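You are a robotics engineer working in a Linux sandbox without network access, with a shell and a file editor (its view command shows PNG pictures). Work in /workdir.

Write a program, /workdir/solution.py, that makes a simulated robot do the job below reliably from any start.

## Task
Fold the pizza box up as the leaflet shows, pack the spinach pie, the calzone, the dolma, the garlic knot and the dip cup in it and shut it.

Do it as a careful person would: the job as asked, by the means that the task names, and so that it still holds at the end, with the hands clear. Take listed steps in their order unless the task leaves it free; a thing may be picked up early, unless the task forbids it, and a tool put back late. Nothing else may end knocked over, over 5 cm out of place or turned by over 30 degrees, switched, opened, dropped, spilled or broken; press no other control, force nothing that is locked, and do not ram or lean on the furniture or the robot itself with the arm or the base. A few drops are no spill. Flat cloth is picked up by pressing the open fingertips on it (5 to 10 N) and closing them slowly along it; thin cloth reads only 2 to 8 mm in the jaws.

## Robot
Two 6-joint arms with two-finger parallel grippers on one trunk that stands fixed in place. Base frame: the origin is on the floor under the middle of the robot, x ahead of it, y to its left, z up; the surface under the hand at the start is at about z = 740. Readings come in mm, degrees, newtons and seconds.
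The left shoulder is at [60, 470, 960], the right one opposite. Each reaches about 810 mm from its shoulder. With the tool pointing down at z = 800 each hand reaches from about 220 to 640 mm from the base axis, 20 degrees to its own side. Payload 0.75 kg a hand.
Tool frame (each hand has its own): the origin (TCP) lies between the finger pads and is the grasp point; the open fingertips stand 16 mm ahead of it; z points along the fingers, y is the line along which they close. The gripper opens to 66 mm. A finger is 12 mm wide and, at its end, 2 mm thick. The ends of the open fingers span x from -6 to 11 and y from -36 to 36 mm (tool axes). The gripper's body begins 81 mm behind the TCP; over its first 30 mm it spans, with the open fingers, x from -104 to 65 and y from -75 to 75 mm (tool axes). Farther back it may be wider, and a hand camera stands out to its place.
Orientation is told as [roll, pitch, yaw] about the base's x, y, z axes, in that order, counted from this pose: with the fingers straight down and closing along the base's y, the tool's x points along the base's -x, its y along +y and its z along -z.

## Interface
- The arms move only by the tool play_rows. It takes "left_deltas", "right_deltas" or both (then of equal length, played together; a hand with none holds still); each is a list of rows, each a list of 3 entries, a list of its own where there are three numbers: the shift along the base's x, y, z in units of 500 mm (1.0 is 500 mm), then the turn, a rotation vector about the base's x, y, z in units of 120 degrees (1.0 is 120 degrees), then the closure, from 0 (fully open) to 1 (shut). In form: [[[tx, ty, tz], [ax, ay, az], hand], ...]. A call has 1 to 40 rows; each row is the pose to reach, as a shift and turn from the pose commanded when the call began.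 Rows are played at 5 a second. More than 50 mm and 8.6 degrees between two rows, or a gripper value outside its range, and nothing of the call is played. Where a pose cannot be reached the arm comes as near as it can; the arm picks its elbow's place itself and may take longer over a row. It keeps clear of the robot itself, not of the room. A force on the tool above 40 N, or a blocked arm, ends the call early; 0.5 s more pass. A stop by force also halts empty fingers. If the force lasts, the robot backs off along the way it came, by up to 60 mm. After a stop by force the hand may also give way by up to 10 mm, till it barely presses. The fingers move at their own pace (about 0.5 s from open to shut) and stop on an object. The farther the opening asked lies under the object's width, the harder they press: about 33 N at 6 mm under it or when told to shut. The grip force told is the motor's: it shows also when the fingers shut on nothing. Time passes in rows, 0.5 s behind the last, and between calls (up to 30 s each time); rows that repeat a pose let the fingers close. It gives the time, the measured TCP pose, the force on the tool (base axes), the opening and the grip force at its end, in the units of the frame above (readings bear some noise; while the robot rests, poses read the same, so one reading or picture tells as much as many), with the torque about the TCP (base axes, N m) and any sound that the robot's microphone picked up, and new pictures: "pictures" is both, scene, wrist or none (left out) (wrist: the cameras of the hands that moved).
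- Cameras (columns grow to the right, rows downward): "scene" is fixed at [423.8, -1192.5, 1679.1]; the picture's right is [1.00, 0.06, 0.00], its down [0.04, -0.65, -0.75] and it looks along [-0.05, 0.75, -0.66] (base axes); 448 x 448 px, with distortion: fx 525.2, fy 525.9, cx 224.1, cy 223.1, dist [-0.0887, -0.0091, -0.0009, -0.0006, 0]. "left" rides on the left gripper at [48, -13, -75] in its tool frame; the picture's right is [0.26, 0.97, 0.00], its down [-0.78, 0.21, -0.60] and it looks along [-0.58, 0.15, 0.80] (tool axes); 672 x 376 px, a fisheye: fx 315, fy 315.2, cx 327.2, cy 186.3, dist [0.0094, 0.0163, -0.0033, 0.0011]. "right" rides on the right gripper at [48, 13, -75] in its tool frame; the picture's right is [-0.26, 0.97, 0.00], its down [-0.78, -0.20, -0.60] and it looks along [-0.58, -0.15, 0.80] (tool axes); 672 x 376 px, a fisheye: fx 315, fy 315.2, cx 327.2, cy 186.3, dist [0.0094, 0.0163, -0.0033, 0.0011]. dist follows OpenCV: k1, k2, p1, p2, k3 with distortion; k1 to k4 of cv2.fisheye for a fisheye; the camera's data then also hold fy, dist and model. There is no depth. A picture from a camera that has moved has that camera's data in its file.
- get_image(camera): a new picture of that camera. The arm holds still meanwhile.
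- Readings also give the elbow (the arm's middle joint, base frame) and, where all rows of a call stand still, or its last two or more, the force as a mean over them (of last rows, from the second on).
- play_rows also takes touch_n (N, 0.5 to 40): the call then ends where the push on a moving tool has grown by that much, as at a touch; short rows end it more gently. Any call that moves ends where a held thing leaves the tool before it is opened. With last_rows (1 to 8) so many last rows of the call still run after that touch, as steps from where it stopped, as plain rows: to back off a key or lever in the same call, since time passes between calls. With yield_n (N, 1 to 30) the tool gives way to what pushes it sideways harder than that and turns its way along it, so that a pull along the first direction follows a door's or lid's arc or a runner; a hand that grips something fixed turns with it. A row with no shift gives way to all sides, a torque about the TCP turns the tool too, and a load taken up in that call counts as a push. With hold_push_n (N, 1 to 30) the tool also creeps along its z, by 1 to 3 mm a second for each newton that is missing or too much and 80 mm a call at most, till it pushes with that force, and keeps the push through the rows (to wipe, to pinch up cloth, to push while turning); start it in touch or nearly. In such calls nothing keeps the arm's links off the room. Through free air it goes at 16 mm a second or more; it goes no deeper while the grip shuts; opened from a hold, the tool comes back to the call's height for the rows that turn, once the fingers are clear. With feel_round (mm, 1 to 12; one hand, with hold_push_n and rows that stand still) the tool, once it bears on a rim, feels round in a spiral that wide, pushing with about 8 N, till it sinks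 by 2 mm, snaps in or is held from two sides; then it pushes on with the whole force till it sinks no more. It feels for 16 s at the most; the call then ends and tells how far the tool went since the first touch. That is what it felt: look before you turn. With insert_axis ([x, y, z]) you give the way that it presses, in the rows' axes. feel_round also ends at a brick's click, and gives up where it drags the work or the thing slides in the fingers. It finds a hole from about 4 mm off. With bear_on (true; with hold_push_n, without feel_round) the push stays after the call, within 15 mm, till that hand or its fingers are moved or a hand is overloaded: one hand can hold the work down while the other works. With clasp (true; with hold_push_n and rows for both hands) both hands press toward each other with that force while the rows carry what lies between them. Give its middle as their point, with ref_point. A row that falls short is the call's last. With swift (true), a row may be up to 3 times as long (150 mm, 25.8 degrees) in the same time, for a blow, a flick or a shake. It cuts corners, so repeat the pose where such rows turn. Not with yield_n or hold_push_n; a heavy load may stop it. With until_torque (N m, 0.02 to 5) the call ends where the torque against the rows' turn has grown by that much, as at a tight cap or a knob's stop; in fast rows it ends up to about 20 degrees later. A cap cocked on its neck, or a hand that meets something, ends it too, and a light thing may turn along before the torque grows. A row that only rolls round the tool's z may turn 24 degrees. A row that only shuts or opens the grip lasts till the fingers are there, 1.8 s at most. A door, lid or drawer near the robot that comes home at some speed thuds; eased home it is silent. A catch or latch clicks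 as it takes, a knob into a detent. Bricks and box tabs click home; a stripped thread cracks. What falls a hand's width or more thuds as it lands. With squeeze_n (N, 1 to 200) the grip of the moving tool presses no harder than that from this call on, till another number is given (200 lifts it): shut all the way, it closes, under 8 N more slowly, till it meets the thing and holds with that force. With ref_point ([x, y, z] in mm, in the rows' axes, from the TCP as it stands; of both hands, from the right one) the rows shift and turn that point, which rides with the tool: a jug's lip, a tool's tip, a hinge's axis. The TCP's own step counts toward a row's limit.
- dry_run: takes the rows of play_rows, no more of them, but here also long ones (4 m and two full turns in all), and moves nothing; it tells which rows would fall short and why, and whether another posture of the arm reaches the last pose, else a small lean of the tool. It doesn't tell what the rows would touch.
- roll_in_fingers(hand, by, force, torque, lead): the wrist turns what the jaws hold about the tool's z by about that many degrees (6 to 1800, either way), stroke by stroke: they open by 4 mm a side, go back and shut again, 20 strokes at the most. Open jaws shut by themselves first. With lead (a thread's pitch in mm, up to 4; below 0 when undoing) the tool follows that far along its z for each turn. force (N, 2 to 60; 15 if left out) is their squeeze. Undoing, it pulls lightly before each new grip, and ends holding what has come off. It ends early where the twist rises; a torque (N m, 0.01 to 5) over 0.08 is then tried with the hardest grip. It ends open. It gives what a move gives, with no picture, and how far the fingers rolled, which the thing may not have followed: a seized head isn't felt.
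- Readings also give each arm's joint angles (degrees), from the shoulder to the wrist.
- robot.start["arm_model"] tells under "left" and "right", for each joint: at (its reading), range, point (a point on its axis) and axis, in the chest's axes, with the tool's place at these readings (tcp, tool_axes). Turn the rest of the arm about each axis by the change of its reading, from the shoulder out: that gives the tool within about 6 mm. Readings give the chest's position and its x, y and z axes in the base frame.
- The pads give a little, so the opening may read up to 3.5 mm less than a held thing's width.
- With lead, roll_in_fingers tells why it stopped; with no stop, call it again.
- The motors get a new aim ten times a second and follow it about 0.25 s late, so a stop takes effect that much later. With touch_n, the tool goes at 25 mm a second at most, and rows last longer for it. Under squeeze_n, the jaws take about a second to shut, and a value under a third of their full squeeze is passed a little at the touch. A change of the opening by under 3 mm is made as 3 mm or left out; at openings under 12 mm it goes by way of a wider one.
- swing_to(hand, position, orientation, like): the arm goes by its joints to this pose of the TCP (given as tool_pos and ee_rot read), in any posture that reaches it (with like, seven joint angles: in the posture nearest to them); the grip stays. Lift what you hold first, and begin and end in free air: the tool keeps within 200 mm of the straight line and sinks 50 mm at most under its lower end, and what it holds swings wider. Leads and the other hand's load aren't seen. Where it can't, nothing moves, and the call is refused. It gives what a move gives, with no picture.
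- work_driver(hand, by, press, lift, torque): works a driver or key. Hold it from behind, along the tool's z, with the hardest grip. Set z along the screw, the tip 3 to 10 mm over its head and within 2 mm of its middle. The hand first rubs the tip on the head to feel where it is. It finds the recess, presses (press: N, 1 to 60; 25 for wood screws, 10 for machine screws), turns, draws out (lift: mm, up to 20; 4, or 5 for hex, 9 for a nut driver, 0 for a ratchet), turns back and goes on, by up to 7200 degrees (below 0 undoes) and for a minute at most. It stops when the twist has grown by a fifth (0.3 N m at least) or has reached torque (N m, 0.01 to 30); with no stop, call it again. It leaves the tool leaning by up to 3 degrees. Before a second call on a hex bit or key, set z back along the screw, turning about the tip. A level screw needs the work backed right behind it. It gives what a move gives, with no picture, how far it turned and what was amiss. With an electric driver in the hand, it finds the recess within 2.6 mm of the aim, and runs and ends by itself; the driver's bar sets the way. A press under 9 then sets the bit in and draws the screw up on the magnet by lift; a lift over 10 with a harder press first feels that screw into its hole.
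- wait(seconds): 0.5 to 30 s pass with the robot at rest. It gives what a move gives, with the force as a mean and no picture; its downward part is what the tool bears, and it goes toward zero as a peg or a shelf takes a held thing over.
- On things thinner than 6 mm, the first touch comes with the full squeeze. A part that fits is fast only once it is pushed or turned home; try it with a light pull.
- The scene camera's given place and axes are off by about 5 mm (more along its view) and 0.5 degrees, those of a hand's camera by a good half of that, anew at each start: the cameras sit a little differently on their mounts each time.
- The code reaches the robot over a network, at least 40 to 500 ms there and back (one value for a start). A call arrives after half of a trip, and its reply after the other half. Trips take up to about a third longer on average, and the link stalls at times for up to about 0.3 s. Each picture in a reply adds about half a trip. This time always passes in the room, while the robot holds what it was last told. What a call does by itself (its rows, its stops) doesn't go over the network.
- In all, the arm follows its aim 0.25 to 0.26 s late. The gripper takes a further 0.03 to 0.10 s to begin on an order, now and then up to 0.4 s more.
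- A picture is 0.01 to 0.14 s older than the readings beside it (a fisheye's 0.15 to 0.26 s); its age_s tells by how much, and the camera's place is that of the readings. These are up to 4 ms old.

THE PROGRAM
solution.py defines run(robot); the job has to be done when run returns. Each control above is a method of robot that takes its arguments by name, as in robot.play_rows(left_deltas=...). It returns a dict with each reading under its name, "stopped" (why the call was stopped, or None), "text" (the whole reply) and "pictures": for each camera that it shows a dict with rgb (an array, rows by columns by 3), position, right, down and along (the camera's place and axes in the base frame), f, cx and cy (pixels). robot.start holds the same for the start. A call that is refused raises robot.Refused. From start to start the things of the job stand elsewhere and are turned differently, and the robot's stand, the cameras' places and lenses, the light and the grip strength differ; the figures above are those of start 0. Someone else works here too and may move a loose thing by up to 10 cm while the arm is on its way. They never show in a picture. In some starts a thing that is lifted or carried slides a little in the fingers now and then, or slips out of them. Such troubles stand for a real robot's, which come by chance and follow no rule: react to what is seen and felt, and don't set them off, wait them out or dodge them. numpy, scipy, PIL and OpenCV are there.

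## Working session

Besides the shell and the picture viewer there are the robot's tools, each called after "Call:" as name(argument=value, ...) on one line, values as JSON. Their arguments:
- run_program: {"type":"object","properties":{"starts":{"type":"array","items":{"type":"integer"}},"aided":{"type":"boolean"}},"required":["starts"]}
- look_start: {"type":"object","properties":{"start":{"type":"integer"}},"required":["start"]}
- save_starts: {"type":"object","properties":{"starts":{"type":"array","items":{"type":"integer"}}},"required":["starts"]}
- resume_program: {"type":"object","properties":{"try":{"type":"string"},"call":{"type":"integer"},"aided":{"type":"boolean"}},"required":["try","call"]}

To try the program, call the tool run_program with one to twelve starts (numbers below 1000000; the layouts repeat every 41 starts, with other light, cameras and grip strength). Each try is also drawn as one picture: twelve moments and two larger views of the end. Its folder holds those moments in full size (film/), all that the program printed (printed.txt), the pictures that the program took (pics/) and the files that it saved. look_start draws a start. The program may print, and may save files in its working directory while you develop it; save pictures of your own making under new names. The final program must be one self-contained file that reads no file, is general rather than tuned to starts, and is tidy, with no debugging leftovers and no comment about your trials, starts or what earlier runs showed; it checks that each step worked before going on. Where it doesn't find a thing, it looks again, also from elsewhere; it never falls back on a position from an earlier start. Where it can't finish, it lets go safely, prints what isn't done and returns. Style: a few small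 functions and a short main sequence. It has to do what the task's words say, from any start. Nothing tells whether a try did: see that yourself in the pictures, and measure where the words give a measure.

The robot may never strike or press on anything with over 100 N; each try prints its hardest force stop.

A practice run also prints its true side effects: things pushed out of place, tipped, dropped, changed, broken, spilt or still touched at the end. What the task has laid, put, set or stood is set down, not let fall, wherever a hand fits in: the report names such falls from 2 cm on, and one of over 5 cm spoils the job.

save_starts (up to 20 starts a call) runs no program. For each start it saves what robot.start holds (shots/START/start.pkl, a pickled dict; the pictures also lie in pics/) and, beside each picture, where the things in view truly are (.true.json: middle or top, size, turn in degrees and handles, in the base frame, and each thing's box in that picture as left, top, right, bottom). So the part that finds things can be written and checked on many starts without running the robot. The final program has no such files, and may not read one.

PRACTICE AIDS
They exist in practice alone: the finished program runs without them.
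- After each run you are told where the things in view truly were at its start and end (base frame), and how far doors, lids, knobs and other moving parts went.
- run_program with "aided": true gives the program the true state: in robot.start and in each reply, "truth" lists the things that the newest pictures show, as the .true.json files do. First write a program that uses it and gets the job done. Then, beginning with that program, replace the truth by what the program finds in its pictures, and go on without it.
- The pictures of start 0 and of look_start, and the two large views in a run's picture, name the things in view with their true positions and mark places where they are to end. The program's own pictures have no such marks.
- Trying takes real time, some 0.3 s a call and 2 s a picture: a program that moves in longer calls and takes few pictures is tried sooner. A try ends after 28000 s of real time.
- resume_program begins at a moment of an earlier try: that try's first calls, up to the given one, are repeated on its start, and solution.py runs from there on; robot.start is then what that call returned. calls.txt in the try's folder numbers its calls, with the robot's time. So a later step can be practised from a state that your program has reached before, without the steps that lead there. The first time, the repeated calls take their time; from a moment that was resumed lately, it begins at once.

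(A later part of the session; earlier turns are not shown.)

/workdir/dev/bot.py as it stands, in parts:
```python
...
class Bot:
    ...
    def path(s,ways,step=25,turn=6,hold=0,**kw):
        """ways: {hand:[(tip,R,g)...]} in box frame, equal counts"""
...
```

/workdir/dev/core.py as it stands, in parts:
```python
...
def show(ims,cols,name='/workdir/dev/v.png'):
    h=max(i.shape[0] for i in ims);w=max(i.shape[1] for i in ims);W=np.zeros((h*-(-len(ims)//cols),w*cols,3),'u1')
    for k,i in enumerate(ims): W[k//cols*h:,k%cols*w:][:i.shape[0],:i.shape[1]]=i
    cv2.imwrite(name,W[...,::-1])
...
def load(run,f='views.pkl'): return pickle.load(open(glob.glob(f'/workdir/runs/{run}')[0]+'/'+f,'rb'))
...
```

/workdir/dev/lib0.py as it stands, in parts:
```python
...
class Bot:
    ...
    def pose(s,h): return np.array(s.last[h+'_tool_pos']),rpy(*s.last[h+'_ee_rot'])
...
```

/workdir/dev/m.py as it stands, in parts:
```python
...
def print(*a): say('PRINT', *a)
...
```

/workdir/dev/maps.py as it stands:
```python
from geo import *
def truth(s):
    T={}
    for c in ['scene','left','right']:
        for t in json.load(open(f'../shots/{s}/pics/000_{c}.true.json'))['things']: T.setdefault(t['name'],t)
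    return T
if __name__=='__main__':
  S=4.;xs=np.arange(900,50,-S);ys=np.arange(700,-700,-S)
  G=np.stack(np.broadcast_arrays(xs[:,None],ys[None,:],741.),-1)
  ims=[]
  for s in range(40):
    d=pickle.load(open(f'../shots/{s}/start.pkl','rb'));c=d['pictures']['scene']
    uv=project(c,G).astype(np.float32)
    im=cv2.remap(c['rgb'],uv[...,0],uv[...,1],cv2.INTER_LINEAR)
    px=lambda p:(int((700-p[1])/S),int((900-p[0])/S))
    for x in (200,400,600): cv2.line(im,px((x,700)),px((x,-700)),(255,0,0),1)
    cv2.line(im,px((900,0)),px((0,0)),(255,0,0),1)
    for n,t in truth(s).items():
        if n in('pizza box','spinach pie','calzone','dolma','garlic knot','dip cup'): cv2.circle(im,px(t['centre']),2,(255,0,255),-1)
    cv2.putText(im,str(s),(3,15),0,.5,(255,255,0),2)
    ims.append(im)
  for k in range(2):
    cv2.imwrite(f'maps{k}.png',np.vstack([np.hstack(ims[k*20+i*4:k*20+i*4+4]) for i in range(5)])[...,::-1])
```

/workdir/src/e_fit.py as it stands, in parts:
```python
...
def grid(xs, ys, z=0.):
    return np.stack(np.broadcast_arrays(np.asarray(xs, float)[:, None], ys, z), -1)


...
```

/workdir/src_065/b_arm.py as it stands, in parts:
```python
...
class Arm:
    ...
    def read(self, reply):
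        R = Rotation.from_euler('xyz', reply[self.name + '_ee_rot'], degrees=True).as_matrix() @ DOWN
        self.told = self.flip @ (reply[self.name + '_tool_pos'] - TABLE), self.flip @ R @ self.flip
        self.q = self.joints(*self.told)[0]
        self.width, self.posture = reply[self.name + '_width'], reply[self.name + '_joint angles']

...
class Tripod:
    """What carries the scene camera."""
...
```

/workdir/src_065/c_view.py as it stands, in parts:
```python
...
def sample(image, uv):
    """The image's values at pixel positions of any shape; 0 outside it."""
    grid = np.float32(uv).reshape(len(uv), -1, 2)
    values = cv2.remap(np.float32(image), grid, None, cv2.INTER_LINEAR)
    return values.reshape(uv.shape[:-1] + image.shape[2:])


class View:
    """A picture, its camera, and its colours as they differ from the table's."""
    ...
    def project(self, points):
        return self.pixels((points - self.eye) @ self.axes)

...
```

```bash
cd /workdir; python3 dev/fl.py 069 'far wing' flap 'near side' 'far side'; for s in 0 6 7 10 11 14; do n=$(grep '== fold the near wing' runs/069_start$s/out.txt | cut -d' ' -f1); echo "-- $s"; awk -v n=$n '$1>=n+20 && $1<=n+27' runs/069_start$s/log.txt | grep ' K \['; done; grep -n ' fit ' runs/069_start2/out.txt | head -20
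```

```text
near side
  0      [2,4,0]    [31,13,7]      [2,3,0]    [29,12,7]      [2,4,0]     [0,1,-1]      [1,1,1]      [5,6,0]     [1,-2,2] ns=95/93
  2     [3,6,-3]      [1,0,1]     [2,-1,2]     [6,6,-1]     [-1,2,0] ns=97/96
  6      [2,3,0]    [-1,1,-2]      [0,1,0]      [4,5,0]      [1,0,3] ns=95/93
  7     [2,6,-2]     [0,1,-2]    [-1,0,-1]      [4,5,1]     [3,-1,3] ns=94/93
 10     [2,4,-2]    [-1,0,-3]    [-1,0,-1]      [3,3,1]     [2,-1,3] ns=95/93
 11     [4,7,-4]     [0,1,-2]     [0,1,-1]     [2,7,-4] ns=79/77
 11      [3,2,0] ns=95/94
 13     [2,3,-1]     [0,0,-1]      [2,0,2] ns=17/16
 13      [6,5,0]      [0,0,3] ns=95/94
 14     [2,4,-1]    [-1,0,-2]      [0,0,0]      [3,4,0]      [2,0,4] ns=95/93
far side
  0     [-2,0,0]      [0,1,0]     [-1,1,1]    [-3,-2,0]      [2,0,4] fs=97/96
  2    [-1,2,-1]     [0,2,-3]     [0,3,-2]     [-3,1,0]     [2,-1,4] fs=98/96
  6     [-2,1,0]     [-1,2,0]     [-1,2,0]     [-4,2,0]      [2,0,4] fs=97/95
  7    [-2,2,-2]     [0,2,-1]     [1,2,-1]     [-2,1,0]      [2,0,4] fs=97/95
 10    [-3,0,-2]    [-1,2,-1]     [-1,2,1]     [-4,1,0]      [4,0,3] fs=97/95
 11    [-1,1,-1]     [0,2,-3]     [0,2,-1]     [-4,1,0]      [2,0,3] fs=97/96
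 13    [-2,2,-1]     [-1,2,0]      [0,2,0]     [-4,1,1]      [3,0,3] fs=98/96
 14     [-1,2,0]     [0,2,-3]      [0,2,0]     [-4,3,0]      [1,0,4] fs=97/95
far wing
  0     [0,-3,0]    [0,-2,-3]     [0,-2,0]    [-2,-2,0]     [-2,2,0] Fwg=94/96
  2   [-1,-3,-2]    [0,-2,-1]     [0,-2,0]    [-2,-2,0]    [-3,1,-1] Fwg=98/98 ns=97/91
  6     [0,-1,0]    [0,-2,-2]    [1,-1,-2]     [-1,0,0]    [-3,2,-1] Fwg=96/97
  7     [0,-1,0]     [0,0,-1]     [0,-1,0]    [-2,-2,0]    [-2,2,-2] Fwg=98/98
 10    [-1,-2,0]    [0,-2,-4]    [0,-3,-1]     [-3,0,0]    [-3,1,-3] Fwg=101/102
 11    [1,-2,-1]     [0,-1,0]    [-1,-1,2]     [-2,0,0]    [-2,1,-1] Fwg=97/100 ns=95/90
 14    [-1,-1,0]    [0,-1,-2]    [0,-2,-1]    [-2,-1,0]    [-3,2,-1] Fwg=95/96
flap
  0    [-6,3,-1]     [0,-1,0]      [0,0,1]     [-5,2,0]    [-3,10,4] flap=68/68
  2    [-4,2,-2]    [0,-1,-3]      [1,0,1]     [-3,2,0]    [-1,10,4] flap=70/68 ns=97/91
  6    [-3,0,-2]     [0,0,-2]      [0,0,0]     [-2,2,0]    [-2,12,4] flap=71/70
  7     [-2,2,0]    [0,-1,-2]      [0,0,0]     [-3,2,0]    [-2,10,4] flap=69/69
 10    [-5,4,-1]      [0,0,0]      [0,1,2]     [-4,4,0]    [-3,10,4] flap=72/71
 11    [-4,1,-1]    [0,-1,-2]      [0,0,2]     [-4,3,0]    [-3,10,4] flap=71/69 ns=95/90
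 14    [-3,2,-1]      [0,0,0]      [0,4,6]     [-3,5,0]    [-4,10,3] flap=73/72
-- 0
376 K [-104 -255 24.] e[ 0.5 -1 1.6] F[0 0 0.] w57.7 
377 K [-104 -255 12.] e[ 0.2 -0.8 1 ] F[0 0 0.] w57.7 
378 K [-104 -255 4.] e[-1.5 -3 -0.7] F[ 0 0 -7.] w57.7 
379 K [ -98 -255 4.] e[ 2.8 -2.7 -0.6] F[16 0 -4.] w59.8 
380 K [ -92 -258 19.] e[-0.6 0.7 -1.1] F[17 0 3.] w60.5 
381 K [ -87 -258 28.] e[1.9 0.5 3.2] F[16 -0 -1.] w60.3 
382 K [-104 -258 30.] e[1.3 0.4 0.7] F[0 0 0.] w57.7 
-- 6
348 K [-104 -255 24.] e[-0.2 0.1 1 ] F[0 0 0.] w58.1 
349 K [-104 -255 12.] e[0.2 0.4 0.5] F[0 0 0.] w58.1 
350 K [-104 -255 4.] e[-1.6 -2.6 -2.3] F[ 0 0 -7.] w58.1 
351 K [ -98 -255 4.] e[ 1.3 -4 -1.9] F[16 -0 -4.] w60.3 
352 K [ -93 -259 18.] e[-0.4 0.1 -0.1] F[17 0 3.] w60.9 
353 K [ -88 -259 26.] e[0.4 0.1 2.2] F[16 -0 -1.] w60.3 
354 K [-105 -259 29.] e[1 0.8 0.2] F[0 0 0.] w58.1 
-- 7
361 K [-104 -255 24.] e[-0.1 1.9 3.6] F[0 0 0.] w57.8 
362 K [-104 -255 12.] e[-0.6 1.6 2.3] F[0 0 0.] w57.8 
363 K [-104 -255 4.] e[-3 -1.9 -1.5] F[ 0 0 -7.] w57.8 
364 K [ -98 -255 4.] e[ 1.4 -3.6 -0.9] F[16 0 -4.] w60.5 
365 K [ -93 -259 19.] e[-0 -0 0.9] F[17 0 3.] w61.0 
366 K [ -88 -259 27.] e[-0.3 0.3 0.8] F[16 0 -1.] w60.8 
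367 K [-105 -259 30.] e[0.8 0.8 0.3] F[0 0 0.] w57.8 
-- 10
378 K [-104 -255 24.] e[ 0.1 -1.7 -1.4] F[0 0 0.] w58.0 
379 K [-104 -255 12.] e[-1.1 -2.8 -2.4] F[0 0 0.] w58.0 
380 K [-104 -255 4.] e[-0.5 -2.7 -1.2] F[ 0 0 -7.] w58.0 
381 K [ -98 -255 4.] e[ 2.8 -3.3 -0.8] F[16 -0 -4.] w61.8 
382 K [ -92 -258 19.] e[-0.1 -0.7 -0.4] F[17 -0 3.] w62.5 
383 K [ -87 -258 28.] e[ 0.5 -0.4 1.8] F[16 -0 -1.] w62.0 
384 K [-104 -258 30.] e[1.7 0.7 0.8] F[0 0 0.] w58.2 
-- 11
422 K [-104 -255 24.] e[-0.2 0.4 0.3] F[0 0 0.] w58.1 
423 K [-104 -255 12.] e[-0.1 0.1 0.5] F[0 0 0.] w58.1 
424 K [-104 -255 4.] e[-2.2 -2.3 -2.1] F[ 0 0 -7.] w57.8 
425 K [ -98 -255 4.] e[ 3.6 -5.4 -1.7] F[16 0 -4.] w60.0 
426 K [ -91 -260 18.] e[-0.7 0.5 -1.2] F[17 0 3.] w60.7 
427 K [ -86 -260 27.] e[-0.3 0.6 0.8] F[16 -0 -1.] w60.5 
428 K [-103 -260 29.] e[ 0.6 -0.1 -0.9] F[0 0 0.] w58.1 
-- 14
315 K [-104 -255 24.] e[-1.1 -1.9 -0.4] F[0 0 0.] w58.0 
316 K [-104 -255 12.] e[-0.6 -1.7 -1.1] F[0 0 0.] w58.0 
317 K [-104 -255 4.] e[-2.2 -4.1 -1.6] F[ 0 0 -7.] w58.0 
318 K [ -98 -255 4.] e[ 1 -3.9 -1.1] F[16 0 -4.] w60.2 
319 K [ -94 -259 18.] e[-0.3 0.2 1.2] F[17 -0 3.] w60.4 
320 K [ -88 -259 27.] e[0.8 0.1 2.8] F[16 0 -1.] w60.2 
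321 K [-106 -259 30.] e[ 1.5 -1.2 0.5] F[0 0 0.] w58.0 
3:17 fit 1085 0.000 [ 428 -93 -170.] [ 4.5 0 -0.3]
6:35 fit 1084 0.000 [429 93 -10.] [4.6 0.1 0.3]
25:106 fit 373 0.000 [413 135 -3.] [4.9 0 0.3]
26:121 fit 359 0.000 [405 135 -2.] [4.6 0.4 0.1]
27:140 fit 1632 0.001 [404 135 -2.] [4.1 0.5 0.2]
28:143 fit 367 0.000 [404 136 -2.] [4.3 0.9 0.1]
30:165 fit 457 0.000 [406 137 -2.] [4.2 1.3 0.4] ns=97/96 nfe=-45/-44 nbe=-45/-44
32:180 fit 307 0.000 [364 135 -2.] [4.1 0.7 0.3]
33:195 fit 294 0.000 [354 135 -1.] [4.1 0.5 0.1]
34:217 fit 316 0.000 [354 137 0.] [4.8 0.7 0 ] fs=98/96 ffe=-42/-42 fbe=-42/-42
36:233 fit 321 0.000 [354 138 -0.] [4.5 0.4 0.2] nbe=94/94
38:249 fit 305 0.000 [352 140 1.] [5.4 0.3 0.4] fbe=94/95
40:265 fit 299 0.000 [352 142 1.] [5.1 0.2 0.1] ns=97/91 nfe=88/88
42:281 fit 298 0.000 [352 143 1.] [4.9 0.4 0.3] ffe=88/88 ns=97/91
44:312 fit 342 0.000 [352 144 1.] [5.2 0.1 0.3] fw=90/89 wt=90/92 iw=90/87 ns=97/91
46:334 fit 355 0.000 [353 143 1.] [ 4.8 -0.3 0.1] Fwg=98/98 ns=97/91
48:356 fit 343 0.000 [354 141 0.] [ 4.7 -0.5 -0.2] flap=70/68 ns=97/91
50:371 fit 512 0.000 [401 136 1.] [3.4 0.5 0.1]
52:399 fit 479 0.000 [401 135 1.] [ 3.8 0.2 -0 ] Nwg=2/1
54:421 fit 477 0.000 [401 135 1.] [3.6 0.4 0.1] Nwg=2/1
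```

View /workdir/runs/069_start2/film.png

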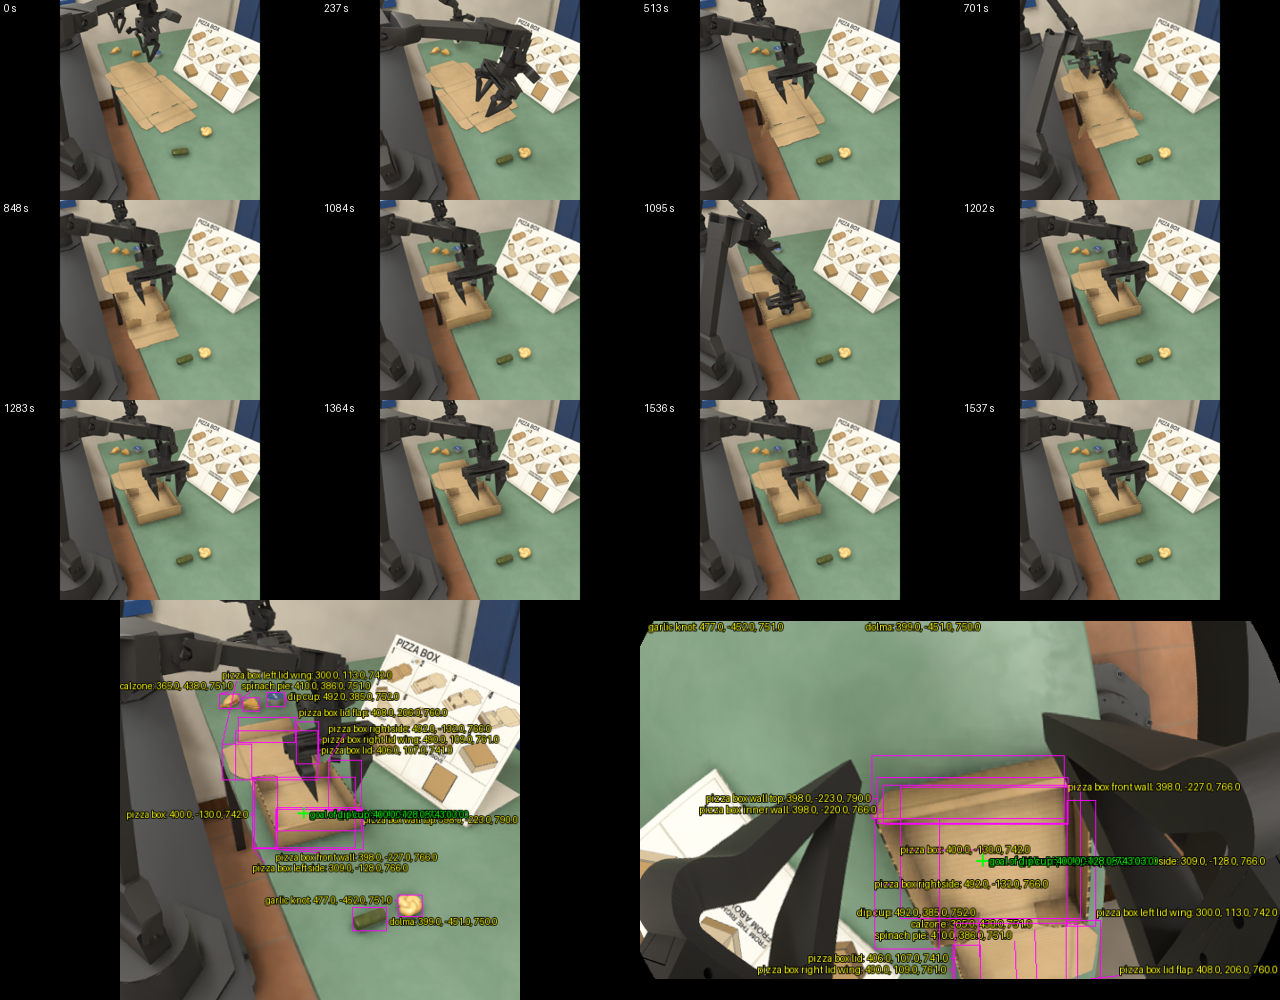

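```bash
cd /workdir; ls dev; ls runs/069_start2/stage*; python3 - <<'P'
import pickle
t=pickle.load(open('runs/069_start2/tape.pkl','rb'))
for n,k,r in t:
    if 376<=n<=389: print(n,k,r['left_tool_pos'],r['left_ee_rot'],r['left_wrist_force'],r['left_wrist_torque'],r['left_width'])
t=pickle.load(open('runs/069_start6/tape.pkl','rb'))
for n,k,r in t:
    if 348<=n<=354: print(n,k,r['left_tool_pos'],r['left_ee_rot'],r['left_wrist_force'],r['left_wrist_torque'],r['left_width'])
P
```

```text
a.sh
blank.pkl
bot.py
cal.pkl
core.py
dry.py
e1.py
ed.py
fit0.py
fit1.py
fl.py
geo.py
kin.py
lg.sh
lib0.py
m.py
m41.py
m56.py
maps.py
maps0.png
maps1.png
mk.sh
mock.py
mock2.py
mont.py
o.sh
poses.pkl
scenes0.png
scenes1.png
scenes2.png
scenes3.png
sl.py
sl2.py
sm.sh
st.py
st2.py
steps.py
steps56.py
t1.py
t10.py
t11.py
t12.py
t13.py
t14.py
t15.py
t16.py
t2.py
t20.py
t21.py
t22.py
t3.py
t4.py
t5.py
t6.py
t7.py
t8.py
t9.py
tr.py
u1.py
u2.py
u3.py
u4.py
u5.py
u6.py
v.png
v2.png
w1.py
w2.py
w3.py
w4.py
w5.py
w6.py
w7.py
wrap.py
x1.py
x2.py
runs/069_start2/stage035.pkl
runs/069_start2/stage143.pkl
runs/069_start2/stage165.pkl
runs/069_start2/stage217.pkl
runs/069_start2/stage233.pkl
runs/069_start2/stage249.pkl
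runs/069_start2/stage265.pkl
runs/069_start2/stage281.pkl
runs/069_start2/stage312.pkl
runs/069_start2/stage334.pkl
runs/069_start2/stage356.pkl
runs/069_start2/stage399.pkl
runs/069_start2/stage421.pkl
runs/069_start2/stage443.pkl
runs/069_start2/stage465.pklTraceback (most recent call last):
  File "<stdin>", line 4, in <module>
KeyError: 'left_tool_pos'
```

```bash
cd /workdir; cat dev/core.py; python3 - <<'P'
import sys; sys.path.insert(0,'dev')
from core import *
import glob,pickle
ims=[]
for d in sorted(glob.glob('runs/069_start*'))+sorted(glob.glob('runs/067_start*')):
    f=sorted(glob.glob(d+'/stage*.pkl'))[0]
    job,n,st=pickle.load(open(f,'rb'))
    g=job.ground
    out=[]
    for y in (-400,-300,-200,-120,0,135,250,400):
        j=(y+720)//4; i=np.flatnonzero(g[:,j]); out.append(i[0]*4 if len(i) else -1)
    print(d,job.mirror,out,job.box.pose.round())
    ims.append(np.uint8(g[::-1,::-1])*255)
ims=ims[:16]
cv2.imwrite('dev/v.png',np.vstack([np.hstack([np.pad(i,2,constant_values=128) for i in ims[k:k+4]]) for k in range(0,16,4)]))
P
```

```text
import glob,pickle,sys,time,json
exec(''.join(open(f).read() for f in sorted(glob.glob('/workdir/src/[a-y]_*.py'))))
np.set_printoptions(suppress=True,precision=2,linewidth=200)
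def truthbox(T,m=1):
    T={t['name']:t for t in T};A=[];B=[]
    if 'pizza box' in T: A.append(0j);B.append(complex(*T['pizza box']['centre'][:2]))
    for k,v in{'front wall':96.6j,'back wall':-96.7j,'left side':91.5,'right side':-91.5}.items():
        if 'pizza box '+k in T: A.append(v);B.append(complex(*T['pizza box '+k]['pivot'][:2]))
    if len(A)<2: return None
    A=np.array(A);B=np.array(B);z=((B-B.mean())*np.conj(A-A.mean())).sum();z/=abs(z);c=B.mean()-z*A.mean()
    yaw=np.degrees(np.angle(z))
    b=Box(c.real,m*c.imag,yaw if m>0 else (180-yaw+180)%360-180)
    for n in CREASES:
        k=n.replace('far','left' if m>0 else 'right').replace('near','right' if m>0 else 'left').replace('wing','lid wing').replace('flap','lid flap')
        b.angle[n]=T.get('pizza box '+k,{}).get('now',np.nan)
    return b
def draw(view,box,reach=4,sc=1):
    im=cv2.resize(view.picture['rgb'],None,fx=sc,fy=sc,interpolation=cv2.INTER_CUBIC)
    rims=box.rims();i,o,g=match_outline(view,rims,box.faces(),reach);uv=view.project(rims[0])
    P=lambda p:tuple(int(x) for x in np.round((p+.5)*sc-.5))
    for p in uv: cv2.circle(im,P(p),0,(0,0,255),-1)
    for p,e in zip(uv[i],o): cv2.circle(im,P(p),1,(255,255,0) if abs(e)<1.2 else (255,0,0),-1)
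    return im
def show(ims,cols,name='/workdir/dev/v.png'):
    h=max(i.shape[0] for i in ims);w=max(i.shape[1] for i in ims);W=np.zeros((h*-(-len(ims)//cols),w*cols,3),'u1')
    for k,i in enumerate(ims): W[k//cols*h:,k%cols*w:][:i.shape[0],:i.shape[1]]=i
    cv2.imwrite(name,W[...,::-1])
_tb=truthbox;exec(open("/workdir/dev/wrap.py").read());_f=Job.fit_box
def abbr(n): return "".join(w[0] for w in n.split())
def load(run,f='views.pkl'): return pickle.load(open(glob.glob(f'/workdir/runs/{run}')[0]+'/'+f,'rb'))
STARTS=[0,2,6,7,12,16,19,22,25,34,36,38]
def truefoods(T,box,m=1):
    "true food poses, carried into the frame in which the box is where it was fitted"
    tb=truthbox(T,m);T={t['name']:t for t in T};c,Q=box.frame();c2,Q2=tb.frame()
    return {n:np.r_[(c+Q@Q2.T@((np.array(T[n]['centre'])-TABLE)*[1,m,1]-c2))[:2],(T[n]['yaw'] if m>0 else 180-T[n]['yaw'])+box.pose[2]-tb.pose[2]] for n in KINDS if n in T}
def ferr(n,p,t):
    k=len(KINDS[n].turns)*5;return np.r_[p[:2]-t[:2],(p[2]-t[2]+k/2)%k-k/2 if k>5 else 0]
_f=Job.fit_box
def abbr(n): return "".join(w[0] for w in n.split())
runs/069_start0 1 [np.int64(228), np.int64(232), np.int64(232), np.int64(228), np.int64(228), np.int64(228), np.int64(228), np.int64(228)] [404. -19.  -7.]
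runs/069_start10 1 [np.int64(180), np.int64(180), np.int64(180), np.int64(180), np.int64(152), np.int64(172), np.int64(176), np.int64(176)] [322. -13.  31.]
runs/069_start11 1 [np.int64(268), np.int64(268), np.int64(268), np.int64(268), np.int64(268), np.int64(264), np.int64(264), np.int64(268)] [429.  80.  19.]
runs/069_start13 1 [np.int64(228), np.int64(224), np.int64(228), np.int64(224), np.int64(228), np.int64(224), np.int64(224), np.int64(224)] [453. 119. -21.]
runs/069_start14 1 [np.int64(184), np.int64(84), np.int64(68), np.int64(92), np.int64(116), np.int64(156), np.int64(180), np.int64(180)] [262.  -2. -17.]
runs/069_start2 -1 [np.int64(276), np.int64(276), np.int64(272), np.int64(264), np.int64(272), np.int64(276), np.int64(276), np.int64(272)] [429.  93. -10.]
runs/069_start6 -1 [np.int64(180), np.int64(180), np.int64(180), np.int64(180), np.int64(184), np.int64(180), np.int64(180), np.int64(180)] [361. -40.   5.]
runs/069_start7 1 [np.int64(176), np.int64(180), np.int64(176), np.int64(176), np.int64(172), np.int64(176), np.int64(176), np.int64(172)] [325.  -6.  21.]
runs/067_start12 1 [np.int64(184), np.int64(184), np.int64(180), np.int64(180), np.int64(180), np.int64(176), np.int64(176), np.int64(172)] [383.  63.   9.]
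runs/067_start19 1 [np.int64(224), np.int64(224), np.int64(228), np.int64(224), np.int64(224), np.int64(224), np.int64(224), np.int64(228)] [451. 188. -19.]
runs/067_start4 1 [np.int64(228), np.int64(224), np.int64(224), np.int64(224), np.int64(224), np.int64(224), np.int64(224), np.int64(224)] [498. -10.  -6.]
runs/067_start5 1 [np.int64(188), np.int64(188), np.int64(148), np.int64(140), np.int64(184), np.int64(184), np.int64(180), np.int64(180)] [362.  69. -23.]
runs/067_start6 -1 [np.int64(180), np.int64(180), np.int64(180), np.int64(180), np.int64(184), np.int64(180), np.int64(180), np.int64(180)] [361. -41.   5.]
runs/067_start7 1 [np.int64(176), np.int64(180), np.int64(176), np.int64(176), np.int64(172), np.int64(176), np.int64(176), np.int64(172)] [326.  -5.  21.]
runs/067_start8 1 [np.int64(184), np.int64(184), np.int64(184), np.int64(180), np.int64(184), np.int64(192), np.int64(176), np.int64(176)] [335. 169.  -3.]
runs/067_start9 1 [np.int64(220), np.int64(212), np.int64(212), np.int64(212), np.int64(212), np.int64(212), np.int64(192), np.int64(212)] [365. 153.  20.]
```

```bash
cd /workdir; ls shots | tr '\n' ' '; cat > dev/edge.py <<'P'
import sys; sys.path.insert(0,'dev')
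from core import *
ims=[];R=[]
for s in sorted(int(x) for x in __import__('os').listdir('shots')):
    st=pickle.load(open(f'shots/{s}/start.pkl','rb'))
    v=View(st['pictures']['scene'],Tripod(1))
    G=grid(np.arange(100,900,2),np.arange(-720,720,4))
    uv=v.project(G); t=sample(v.table,uv)>.5
    ys=np.arange(-720,720,4); e=[]
    for y in (-600,-500,-400,-300,400,500):
        j=np.argmin(abs(ys-y)); col=t[:,j-3:j+4].mean(1)>.5
        i=np.flatnonzero(np.convolve(col,np.ones(5),'valid')==5); e.append(int(100+2*i[0]) if len(i) else -1)
    T=json.load(open(glob.glob(f'shots/{s}/pics/*scene.true.json')[0])); T=T if isinstance(T,list) else T['things']
    lf=[t for t in T if t['name']=='leaflet']; b=[t for t in T if t['name']=='pizza box']
    print(s,e,'leaflet',lf and np.round(lf[0]['centre']),'box',b and np.round(b[0]['centre'][:2]))
    ims.append(sample(v.picture['rgb'],uv[::2])[::-1,::-1].astype('u1'))
show(ims[:42],6)
P
python3 dev/edge.py
```

```text
0 1 10 11 12 13 14 15 16 17 18 19 2 20 21 22 23 24 25 26 27 28 29 3 30 31 32 33 34 35 36 37 38 39 4 5 6 7 8 9 0 [216, 216, 216, 222, 246, 276] leaflet [] box [398. -18.]
1 [168, 182, 182, 342, 192, 192] leaflet [] box [312.  33.]
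2 [422, 274, 274, 276, 280, 280] leaflet [] box [424. -93.]
3 [-1, 268, 198, 198, 464, 602] leaflet [] box [338.  74.]
4 [212, 234, 232, 268, 226, 228] leaflet [] box [497. -12.]
5 [410, 188, 188, 186, 186, 184] leaflet [] box [358.  68.]
6 [366, 230, 230, 230, 290, 284] leaflet [] box [360.  45.]
7 [192, 300, 270, 506, 248, 284] leaflet [] box [329.  -4.]
8 [-1, 182, 182, 182, 180, 180] leaflet [] box [334. 168.]
9 [-1, 218, 218, 218, 216, 216] leaflet [] box [370. 154.]
10 [222, 222, 222, 222, 222, -1] leaflet [] box [324. -11.]
11 [278, 274, 272, 278, 272, 274] leaflet [] box [434.  74.]
12 [136, 274, 282, 284, 280, 282] leaflet [] box [384.  61.]
13 [-1, 226, 226, 224, 218, 218] leaflet [] box [450. 120.]
14 [224, 190, 190, 298, 254, 278] leaflet [] box [260.  -4.]
15 [178, 236, 236, 238, 242, 244] leaflet [] box [378. -35.]
16 [-1, 320, 174, 184, 186, 186] leaflet [656. -65. 873.] box [264.  84.]
17 [272, 218, 218, 220, 228, 230] leaflet [] box [401.  27.]
18 [266, 204, 204, 474, 292, 210] leaflet [] box [323.  -1.]
19 [-1, 230, 230, 310, 232, 232] leaflet [] box [448. 191.]
20 [532, 208, 180, 180, 184, 184] leaflet [] box [352.  89.]
21 [-1, 214, 214, 212, 214, 212] leaflet [] box [402. -59.]
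22 [262, 262, 262, 262, 262, 424] leaflet [] box [337. -55.]
23 [160, 168, 168, 168, 160, 160] leaflet [] box [337.  52.]
24 [170, 186, 186, 184, 184, 184] leaflet [] box [338.   3.]
25 [-1, 246, 242, 242, 228, 230] leaflet [] box [426.  68.]
26 [402, 180, 182, 424, 176, 176] leaflet [] box [344.   2.]
27 [176, 260, 272, 346, 262, 260] leaflet [] box [314.  44.]
28 [-1, 186, 186, 184, 182, 182] leaflet [] box [322. 146.]
29 [170, 174, 248, 202, 174, 174] leaflet [] box [388. -11.]
30 [414, 186, 184, 184, 180, 194] leaflet [] box [378.  35.]
31 [222, 222, 222, 222, 218, 216] leaflet [] box [407.  86.]
32 [244, 246, 246, 246, 246, 428] leaflet [] box [415. -32.]
33 [168, 180, 178, 178, 178, 178] leaflet [] box [443. 191.]
34 [344, 188, 186, 184, 182, 178] leaflet [] box [384.  60.]
35 [538, 218, 218, 220, 218, 216] leaflet [] box [432.  37.]
36 [-1, -1, 478, 296, 292, 292] leaflet [] box [387. 195.]
37 [266, 260, 260, 262, 260, 258] leaflet [] box [479.  22.]
38 [206, 208, 208, 206, 206, 206] leaflet [] box [401.  27.]
39 [-1, 184, 184, 184, 180, 178] leaflet [] box [369. 116.]
```

View /workdir/dev/v.png

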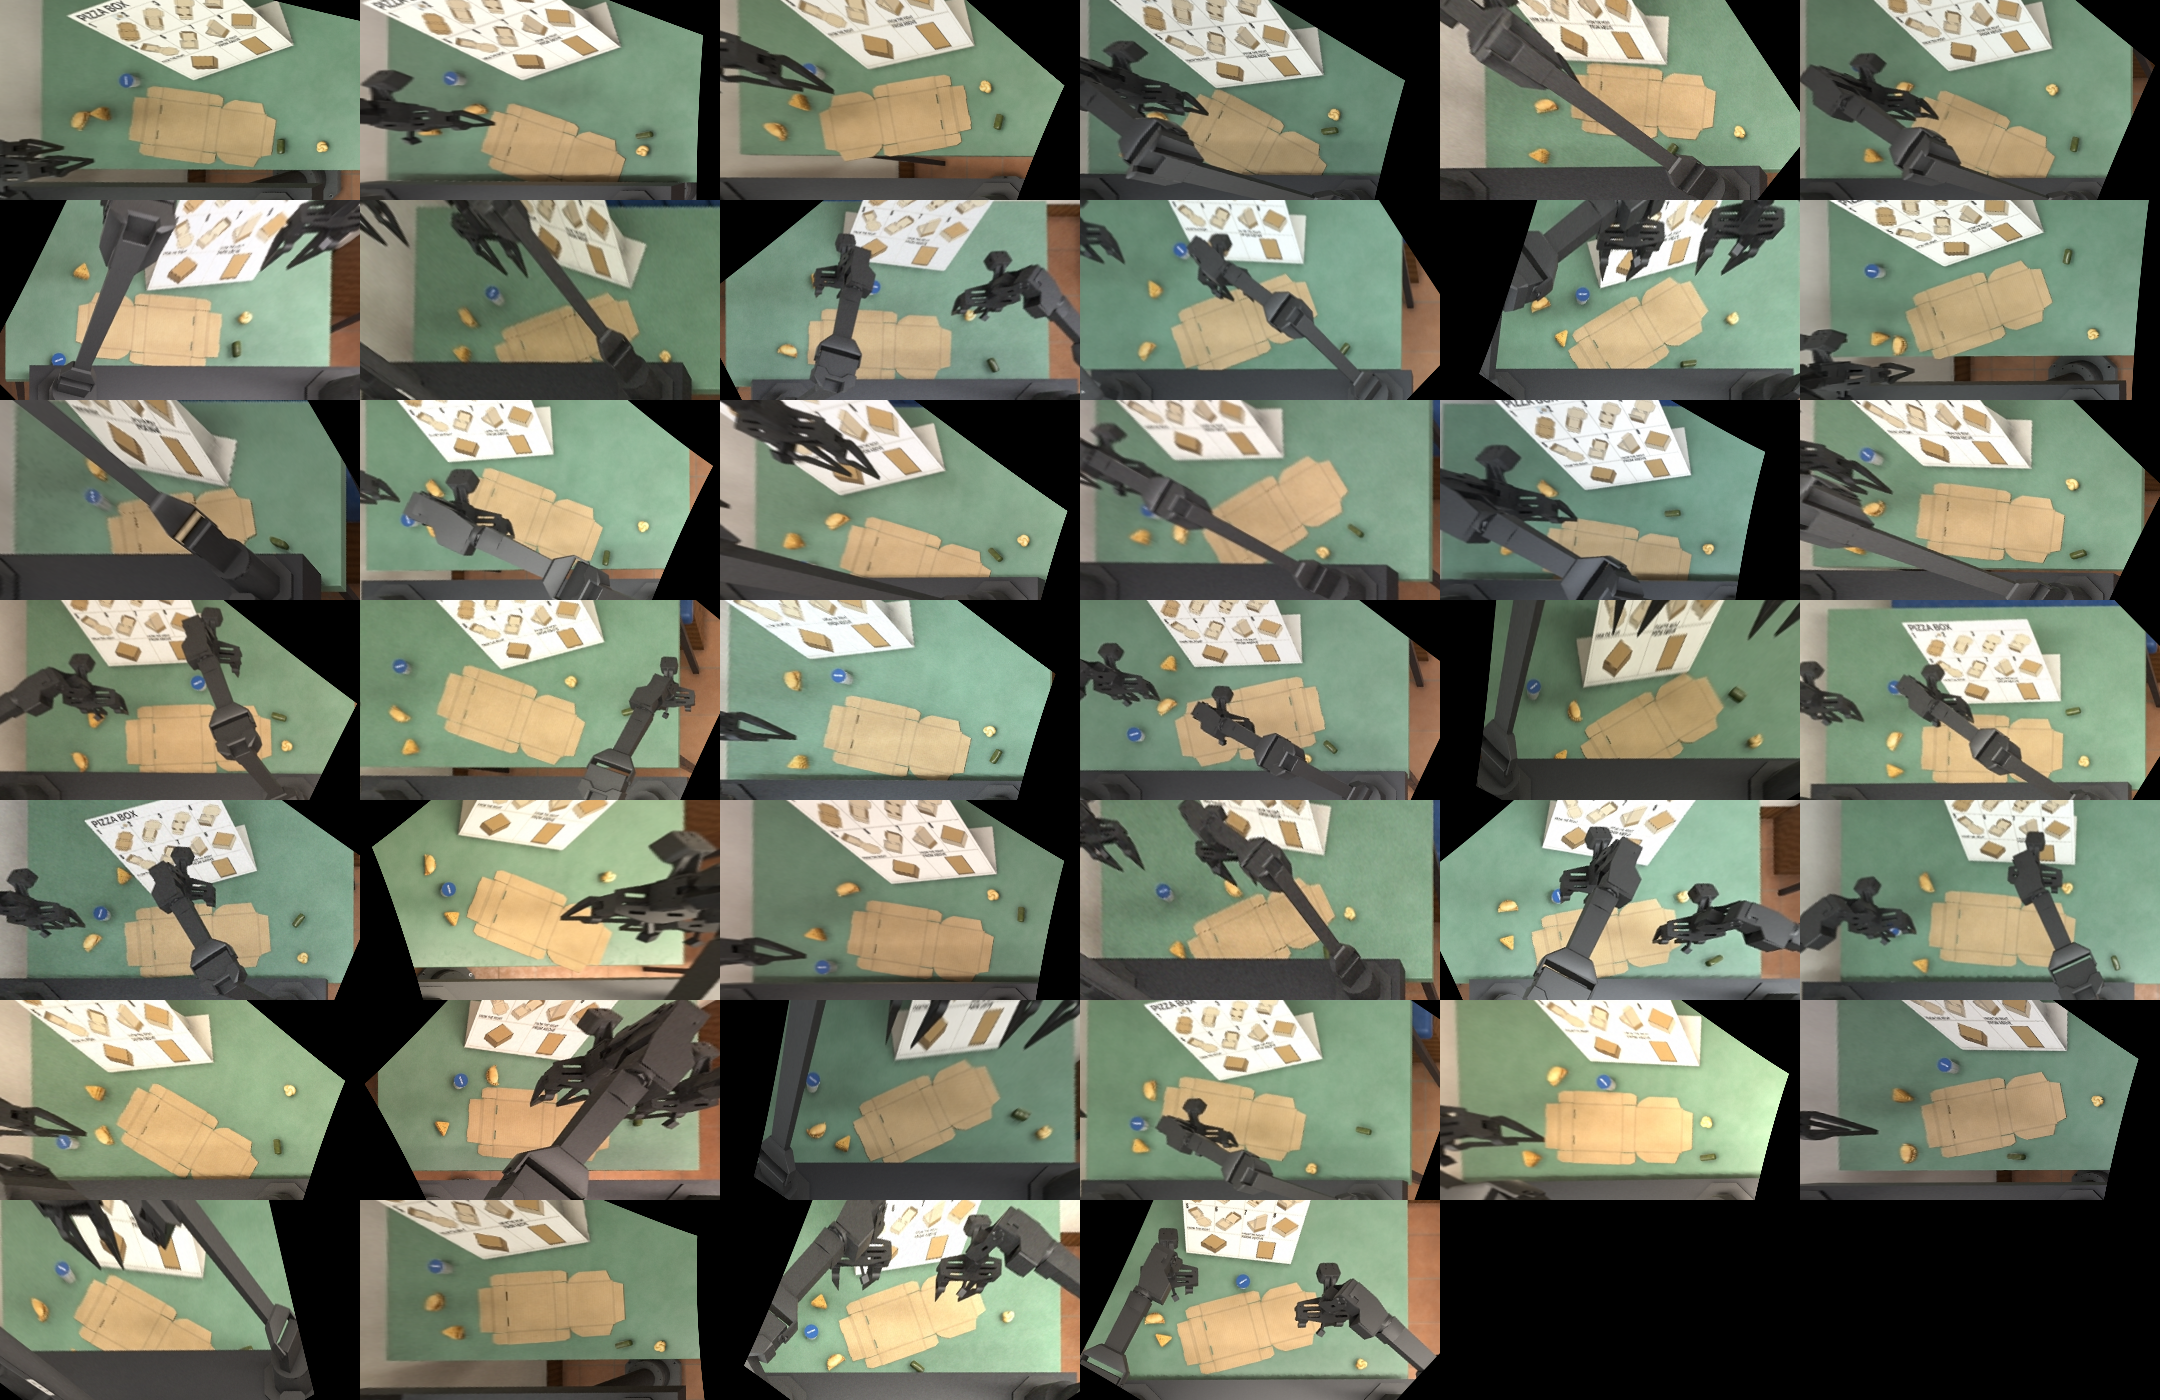

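```bash
cd /workdir; awk '$1>=147 && $1<=160' runs/069_start13/log.txt | grep -v '^ '; echo; awk '$1>=116 && $1<=134' runs/069_start0/log.txt | grep ' F \['; echo; awk '$1>=262 && $1<=274' runs/069_start0/log.txt | grep -v '^ '; python3 - <<'P'
import pickle
for run,lo,hi,w in (('069_start13',154,158,'left'),('069_start0',266,272,'right')):
  t=pickle.load(open(f'runs/{run}/tape.pkl','rb'))
  for n,k,r in t:
    if lo<=n<=hi and w+'_tool_pos' in r: print(n,k,r[w+'_tool_pos'],r[w+'_ee_rot'],r[w+'_wrist_force'],r[w+'_width'],r['stopped'])
P
```

```text
147 F [-118 5 24.] e[ 0.1 1 -1.3] F[0 0 0.] w57.7 
148 F [-118 5 12.] e[ 0.2 0.8 -1.3] F[0 0 0.] w57.7 
148 K [ 25 -30 4.] e[-0.2 0.9 0.6] F[ 0 0 -22.] w66.1 
149 F [-118 5 4.] e[-1.3 2.9 -0.8] F[ 0 0 -7.] w57.4 
149 K [ 25 -30 4.] e[-0.1 0.8 0.6] F[ 0 0 -22.] w66.1 
150 F [-112 5 4.] e[ 2 3.1 -0.7] F[14 0 -4.] w60.2 
150 K [ 25 -30 4.] e[-0.3 0.9 0.5] F[ -8 -0 -22.] w65.5 
151 F [-106 8 23.] e[-0.1 -0.1 -0.8] F[15 0 1.] w60.8 
151 K [ 25 -30 4.] e[-0.3 0.9 0.6] F[ -8 -0 -22.] w65.5 
152 F [-100 8 34.] e[1.6 0.3 2.4] F[14 -0 -3.] w60.5 
152 K [ 25 -30 4.] e[-0.3 0.8 0.6] F[ -8 -0 -22.] w65.5 
153 F [-119 8 30.] e[2.3 0.2 0.6] F[0 0 0.] w57.7 
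153 K [ 25 -30 4.] e[-0.5 0.4 0.7] F[ 0 0 -22.] w65.5 
154 F [-115 33 26.] e[0.3 0.3 0.6] F[0 0 0.] w60.8 
155 F [-115 33 14.] e[0.1 0.5 0 ] F[0 0 0.] w60.8 
155 K [ 25 -30 4.] e[-0.5 0.4 0.7] F[ 0 0 -22.] w65.5 
156 F [-115 33 6.] e[-1.2 2.9 -0.1] F[ 0 0 -7.] w60.8 
156 K [ 25 -30 4.] e[-0.4 0.4 0.6] F[ 0 0 -22.] w65.5 
158 F [282 180 50.] e[ 1.4 -0 0 ] F[0 0 0.] w66.1 
159 K [428 80 43.] e[-1.8 -1.1 -6.8] F[0 0 0.] w66.1 
160 F [-123 44 85.] e[ 0.8 0.5 -0.4] F[0 0 0.] w66.1 

117 F [-118 5 24.] e[ 0 -1.3 0.8] F[0 0 0.] w58.0 
118 F [-118 5 12.] e[-0.7 -0.4 1.3] F[0 0 0.] w58.0 
119 F [-118 5 4.] e[-2.2 2.4 -0.8] F[ 0 0 -7.] w58.0 
120 F [-112 5 4.] e[ 1.8 4.1 -0.5] F[14 0 -4.] w59.8 
121 F [-106 9 23.] e[31.2 13 7.3] F[15 0 1.] w58.0 
122 F [-119 9 30.] e[ 0.9 -0.5 -0.9] F[0 0 0.] w58.0 
123 F [-116 9 24.] e[ 0.1 0.1 -0.5] F[0 0 0.] w58.0 
124 F [-116 9 12.] e[ 0 1.2 -0.6] F[0 0 0.] w58.0 
125 F [-116 9 4.] e[-1.5 2.9 -0.1] F[ 0 0 -7.] w58.0 
126 F [-110 9 4.] e[ 1.9 3.2 -0.2] F[14 0 -4.] w59.8 
127 F [-104 12 23.] e[28.9 11.6 7.3] F[15 0 1.] w58.0 
128 F [-117 12 30.] e[ 0 -0.2 1 ] F[0 0 0.] w58.0 
129 F [-114 12 23.] e[-0.8 0.4 1 ] F[0 0 0.] w58.0 
130 F [-114 12 11.] e[-1.2 0.2 -0.2] F[0 0 0.] w58.0 
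131 F [-114 12 3.] e[-2 2.2 0 ] F[ 0 0 -7.] w58.2 
132 F [-108 12 3.] e[ 1.6 4 -0.1] F[14 0 -4.] w59.8 
133 F [-103 16 22.] e[ 0.2 0.9 -0.9] F[15 0 1.] w60.3 
134 F [-96 16 34.] e[0.8 0.7 1.2] F[14 0 -3.] w59.8 

262 K [ 0 -45 80.] e[-0.6 -1.3 -2.6] F[0 0 0.] w0.0 
264 K [ 0 -45 20.] e[-1.7 -1 0.5] F[0 0 0.] w0.0 
265 K [ 0 -45 4.] e[-2.3 -2.1 0.1] F[ 0 0 -22.] w0.0 
267 F [ 0 175 24.] e[-0.7 -0.7 1.8] F[0 0 0.] w58.0 
268 F [ 0 175 12.] e[-1.5 -0.8 0.8] F[0 0 0.] w58.0 
268 K [ 0 -45 4.] e[-2.2 -1.9 0.1] F[ 0 0 -22.] w0.0 
269 F [ 0 175 4.] e[-3.4 0.6 -1.1] F[ 0 0 -7.] w58.0 
269 K [ 0 -45 4.] e[-2.1 -1.8 0.1] F[ 0 0 -22.] w0.0 
270 F [ 0 169 4.] e[-3.4 0.3 -0.9] F[ -0 -14 -4.] w60.3 
270 K [ 0 -45 4.] e[-2.1 -2.2 -0.1] F[ 0 8 -22.] w0.0 
272 F [348 318 50.] e[-0.1 -0.3 -2.3] F[0 0 0.] w66.0 
273 K [354 79 45.] e[-0.2 -3.7 -4.8] F[0 0 0.] w8.3 
274 F [ -4 176 87.] e[ 0 -0.3 -1.2] F[0 0 0.] w66.0 
154 play_rows [285.3, 174.8, 783.1] [12.0, -10.1, -97.2] [0.8, -0.8, 2.1] 60.8 None
155 play_rows [284.9, 174.9, 770.6] [12.1, -10.1, -97.2] [1.6, -0.5, 2.4] 60.8 None
156 play_rows [283.6, 177.2, 762.6] [11.8, -9.7, -97.3] [-3.5, 3.5, 20.9] 60.8 None
157 play_rows [285.4, 176.6, 762.7] [11.3, -9.4, -97.1] [-3.4, 1.6, 8.4] 60.2 stopped in row 6 (left hand): the force on the tool passed its limit at 40 N (the readings are from after the stop); the commanded pose is now the measured one
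158 play_rows [279.4, 185.9, 805.8] [11.2, -9.4, -96.8] [2.6, -3.3, -3.9] 66.1 None
267 play_rows [358.5, 72.9, 758.8] [-6.4, 23.7, -93.5] [-3.6, -4.1, 29.0] 0.0 None
268 play_rows [358.5, 72.9, 758.8] [-6.4, 23.7, -93.5] [-2.3, -5.4, 30.1] 0.0 None
269 play_rows [358.6, 73.0, 758.8] [-6.4, 23.7, -93.5] [-3.7, -5.7, 28.6] 0.0 None
270 play_rows [358.6, 72.7, 758.7] [-6.4, 23.3, -93.4] [-8.8, -22.3, 30.2] 0.0 None
271 play_rows [358.5, 74.9, 758.8] [-6.3, 23.7, -93.3] [4.2, 4.7, 3.8] 0.5 stopped in row 4 (right hand): the force on the tool passed its limit at 40 N (the readings are from after the stop); the commanded pose is now the measured one
272 play_rows [358.5, 74.8, 758.8] [-6.3, 23.8, -93.3] [4.5, 6.4, -0.1] 0.0 None
```

```bash
cd /workdir; cat dev/ed.py; cat dev/dry.py; python3 - <<'P'
import pickle,glob,numpy as np,collections
M=collections.defaultdict(list)
for d in glob.glob('runs/069_*')+glob.glob('runs/067_*'):
    O=open(d+'/out.txt').read().split('\n')
    marks=[(int(l.split()[0]),l.split('== ')[1]) for l in O if ' == ' in l and l[0].isdigit()]+[(9999,'')]
    t=pickle.load(open(d+'/tape.pkl','rb')); mir=d[-6:] in('start2','start6')
    for (a,w),(b,_) in zip(marks,marks[1:]):
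        for h,nm in (('left','F'),('right','K')) if not mir else (('right','F'),('left','K')):
            M[w,nm].append(max([np.linalg.norm(r[h+'_wrist_force']) for n,k,r in t if a<n<=b and h+'_wrist_force' in r]+[0]))
for k,v in M.items(): print(k,np.sort(np.int32(v))[-6:],int(np.median(v)))
P
```

```text
def sub(f,a,b,n=1):
    f='/workdir/'+(f if '/' in f else 'src/'+f+'.py');s=open(f).read();assert a in s,(f,a);open(f,'w').write(s.replace(a,b) if n==0 else s.replace(a,b,n))
from mock2 import *
import mock2,os
from maps import truth
def dry(k,quiet=False):
    m=Mock(k,quiet);T=list(truth(k).values());mir=1 if abs(truthbox(T).pose[2])<90 else -1
    job=Job(m,m.start,mir);job.box=truthbox(T,mir);job.box.angle=dict.fromkeys(CREASES,0.);job.foods=truefoods(T,job.box,mir)
    for n in('garlic knot','dip cup'):
        if n in job.foods: job.foods[n][2]=0
    if len(job.foods)<5: print(k,'only',list(job.foods));return
    job.ground=(MAP[...,0]>230)&(abs(MAP[...,1])<600)&~((MAP[...,0]>600)&(mir*MAP[...,1]<100)&(mir*MAP[...,1]>-330))&(MAP[...,0]<850)
    G=Job.fit_box.__globals__;G['View']=lambda *a:None;Job.fit_box=lambda *a,**k:True
    G['examine']=lambda name,v,b,spot,r:(spot,1)
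    c0=G.setdefault('carry0',G['carry']);log=[]
    def carry(job,name,plan):
        m.w=KINDS[name].width;r=c0(job,name,plan);m.w=2.3;log.append(f"{name[:4]}:{'FK'[plan.arm.side<0]}{np.degrees(np.arccos(-plan.pick.R[2,2])):.0f}/{plan.cost:.0f}"+('' if r else '!'));return r
    G['carry']=carry;job.pictures(SURVEY);t=time.time()
    for i,s in enumerate(sum(stages(),[])):
        m.tag=f'{k} {s.what}'
        try: achieve(job,[s],2)
        except Trouble as e: print(m.tag,'GAVE UP',e);break
    print(k,m.n,'calls',round(m.t),'s',round(time.time()-t),'cpu',*log)
if __name__=='__main__':
    for k in sys.argv[1:]: dry(int(k))
('bring the blank within reach', 'F') [19 20 20 20 21 21] 18
('bring the blank within reach', 'K') [18 18 19 19 20 20] 18
('fold the near side up', 'F') [23 23 24 24 25 25] 23
('fold the near side up', 'K') [30 31 32 32 32 33] 30
('fold the far side up', 'F') [22 22 22 22 22 22] 21
('fold the far side up', 'K') [31 32 32 33 33 34] 30
('fold the near back ear in', 'F') [ 8  8  9  9 10 10] 8
('fold the near back ear in', 'K') [24 24 25 25 25 26] 23
('fold the far back ear in', 'F') [15 15 15 16 16 17] 14
('fold the far back ear in', 'K') [25 25 25 26 26 26] 24
('fold the near front ear in', 'F') [ 6  7  7  7  9 18] 6
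('fold the near front ear in', 'K') [21 21 22 22 22 24] 21
('fold the far front ear in', 'F') [7 7 8 8 8 8] 7
('fold the far front ear in', 'K') [22 22 22 23 24 24] 21
('roll the front wall in', 'F') [23 23 23 24 25 25] 20
('roll the front wall in', 'K') [31 32 32 33 34 38] 30
('fold the far wing up', 'F') [31 32 32 32 32 33] 30
('fold the far wing up', 'K') [24 25 25 25 26 26] 24
('fold the flap up', 'F') [33 35 35 35 35 36] 32
('fold the flap up', 'K') [22 22 22 23 23 23] 21
('fold the near wing up', 'F') [30 30 31 31 32 33] 30
('fold the near wing up', 'K') [23 23 24 25 25 25] 22
('pack the dolma', 'F') [16 17 17 18 18 18] 6
('pack the dolma', 'K') [17 17 17 17 18 18] 15
('pack the dip cup', 'F') [ 9  9 10 10 11 13] 8
('pack the dip cup', 'K') [ 6  6  6  6 10 12] 5
('pack the garlic knot', 'F') [6 6 6 7 7 7] 6
('pack the garlic knot', 'K') [10 10 10 11 11 13] 10
('pack the spinach pie', 'F') [ 9  9  9 10 10 10] 8
('pack the spinach pie', 'K') [ 6  6  6 11 13 14] 6
('pack the calzone', 'F') [ 7  8  8  8  8 10] 7
('pack the calzone', 'K') [6 8 8 8 9 9] 5
('shut the lid', 'F') [13 13 14 14 14 14] 12
('shut the lid', 'K') [16 16 17 17 18 21] 15
('centre the box', 'F') [17 17 18 18 18 19] 17
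('centre the box', 'K') [17 17 17 18 18 19] 17
```

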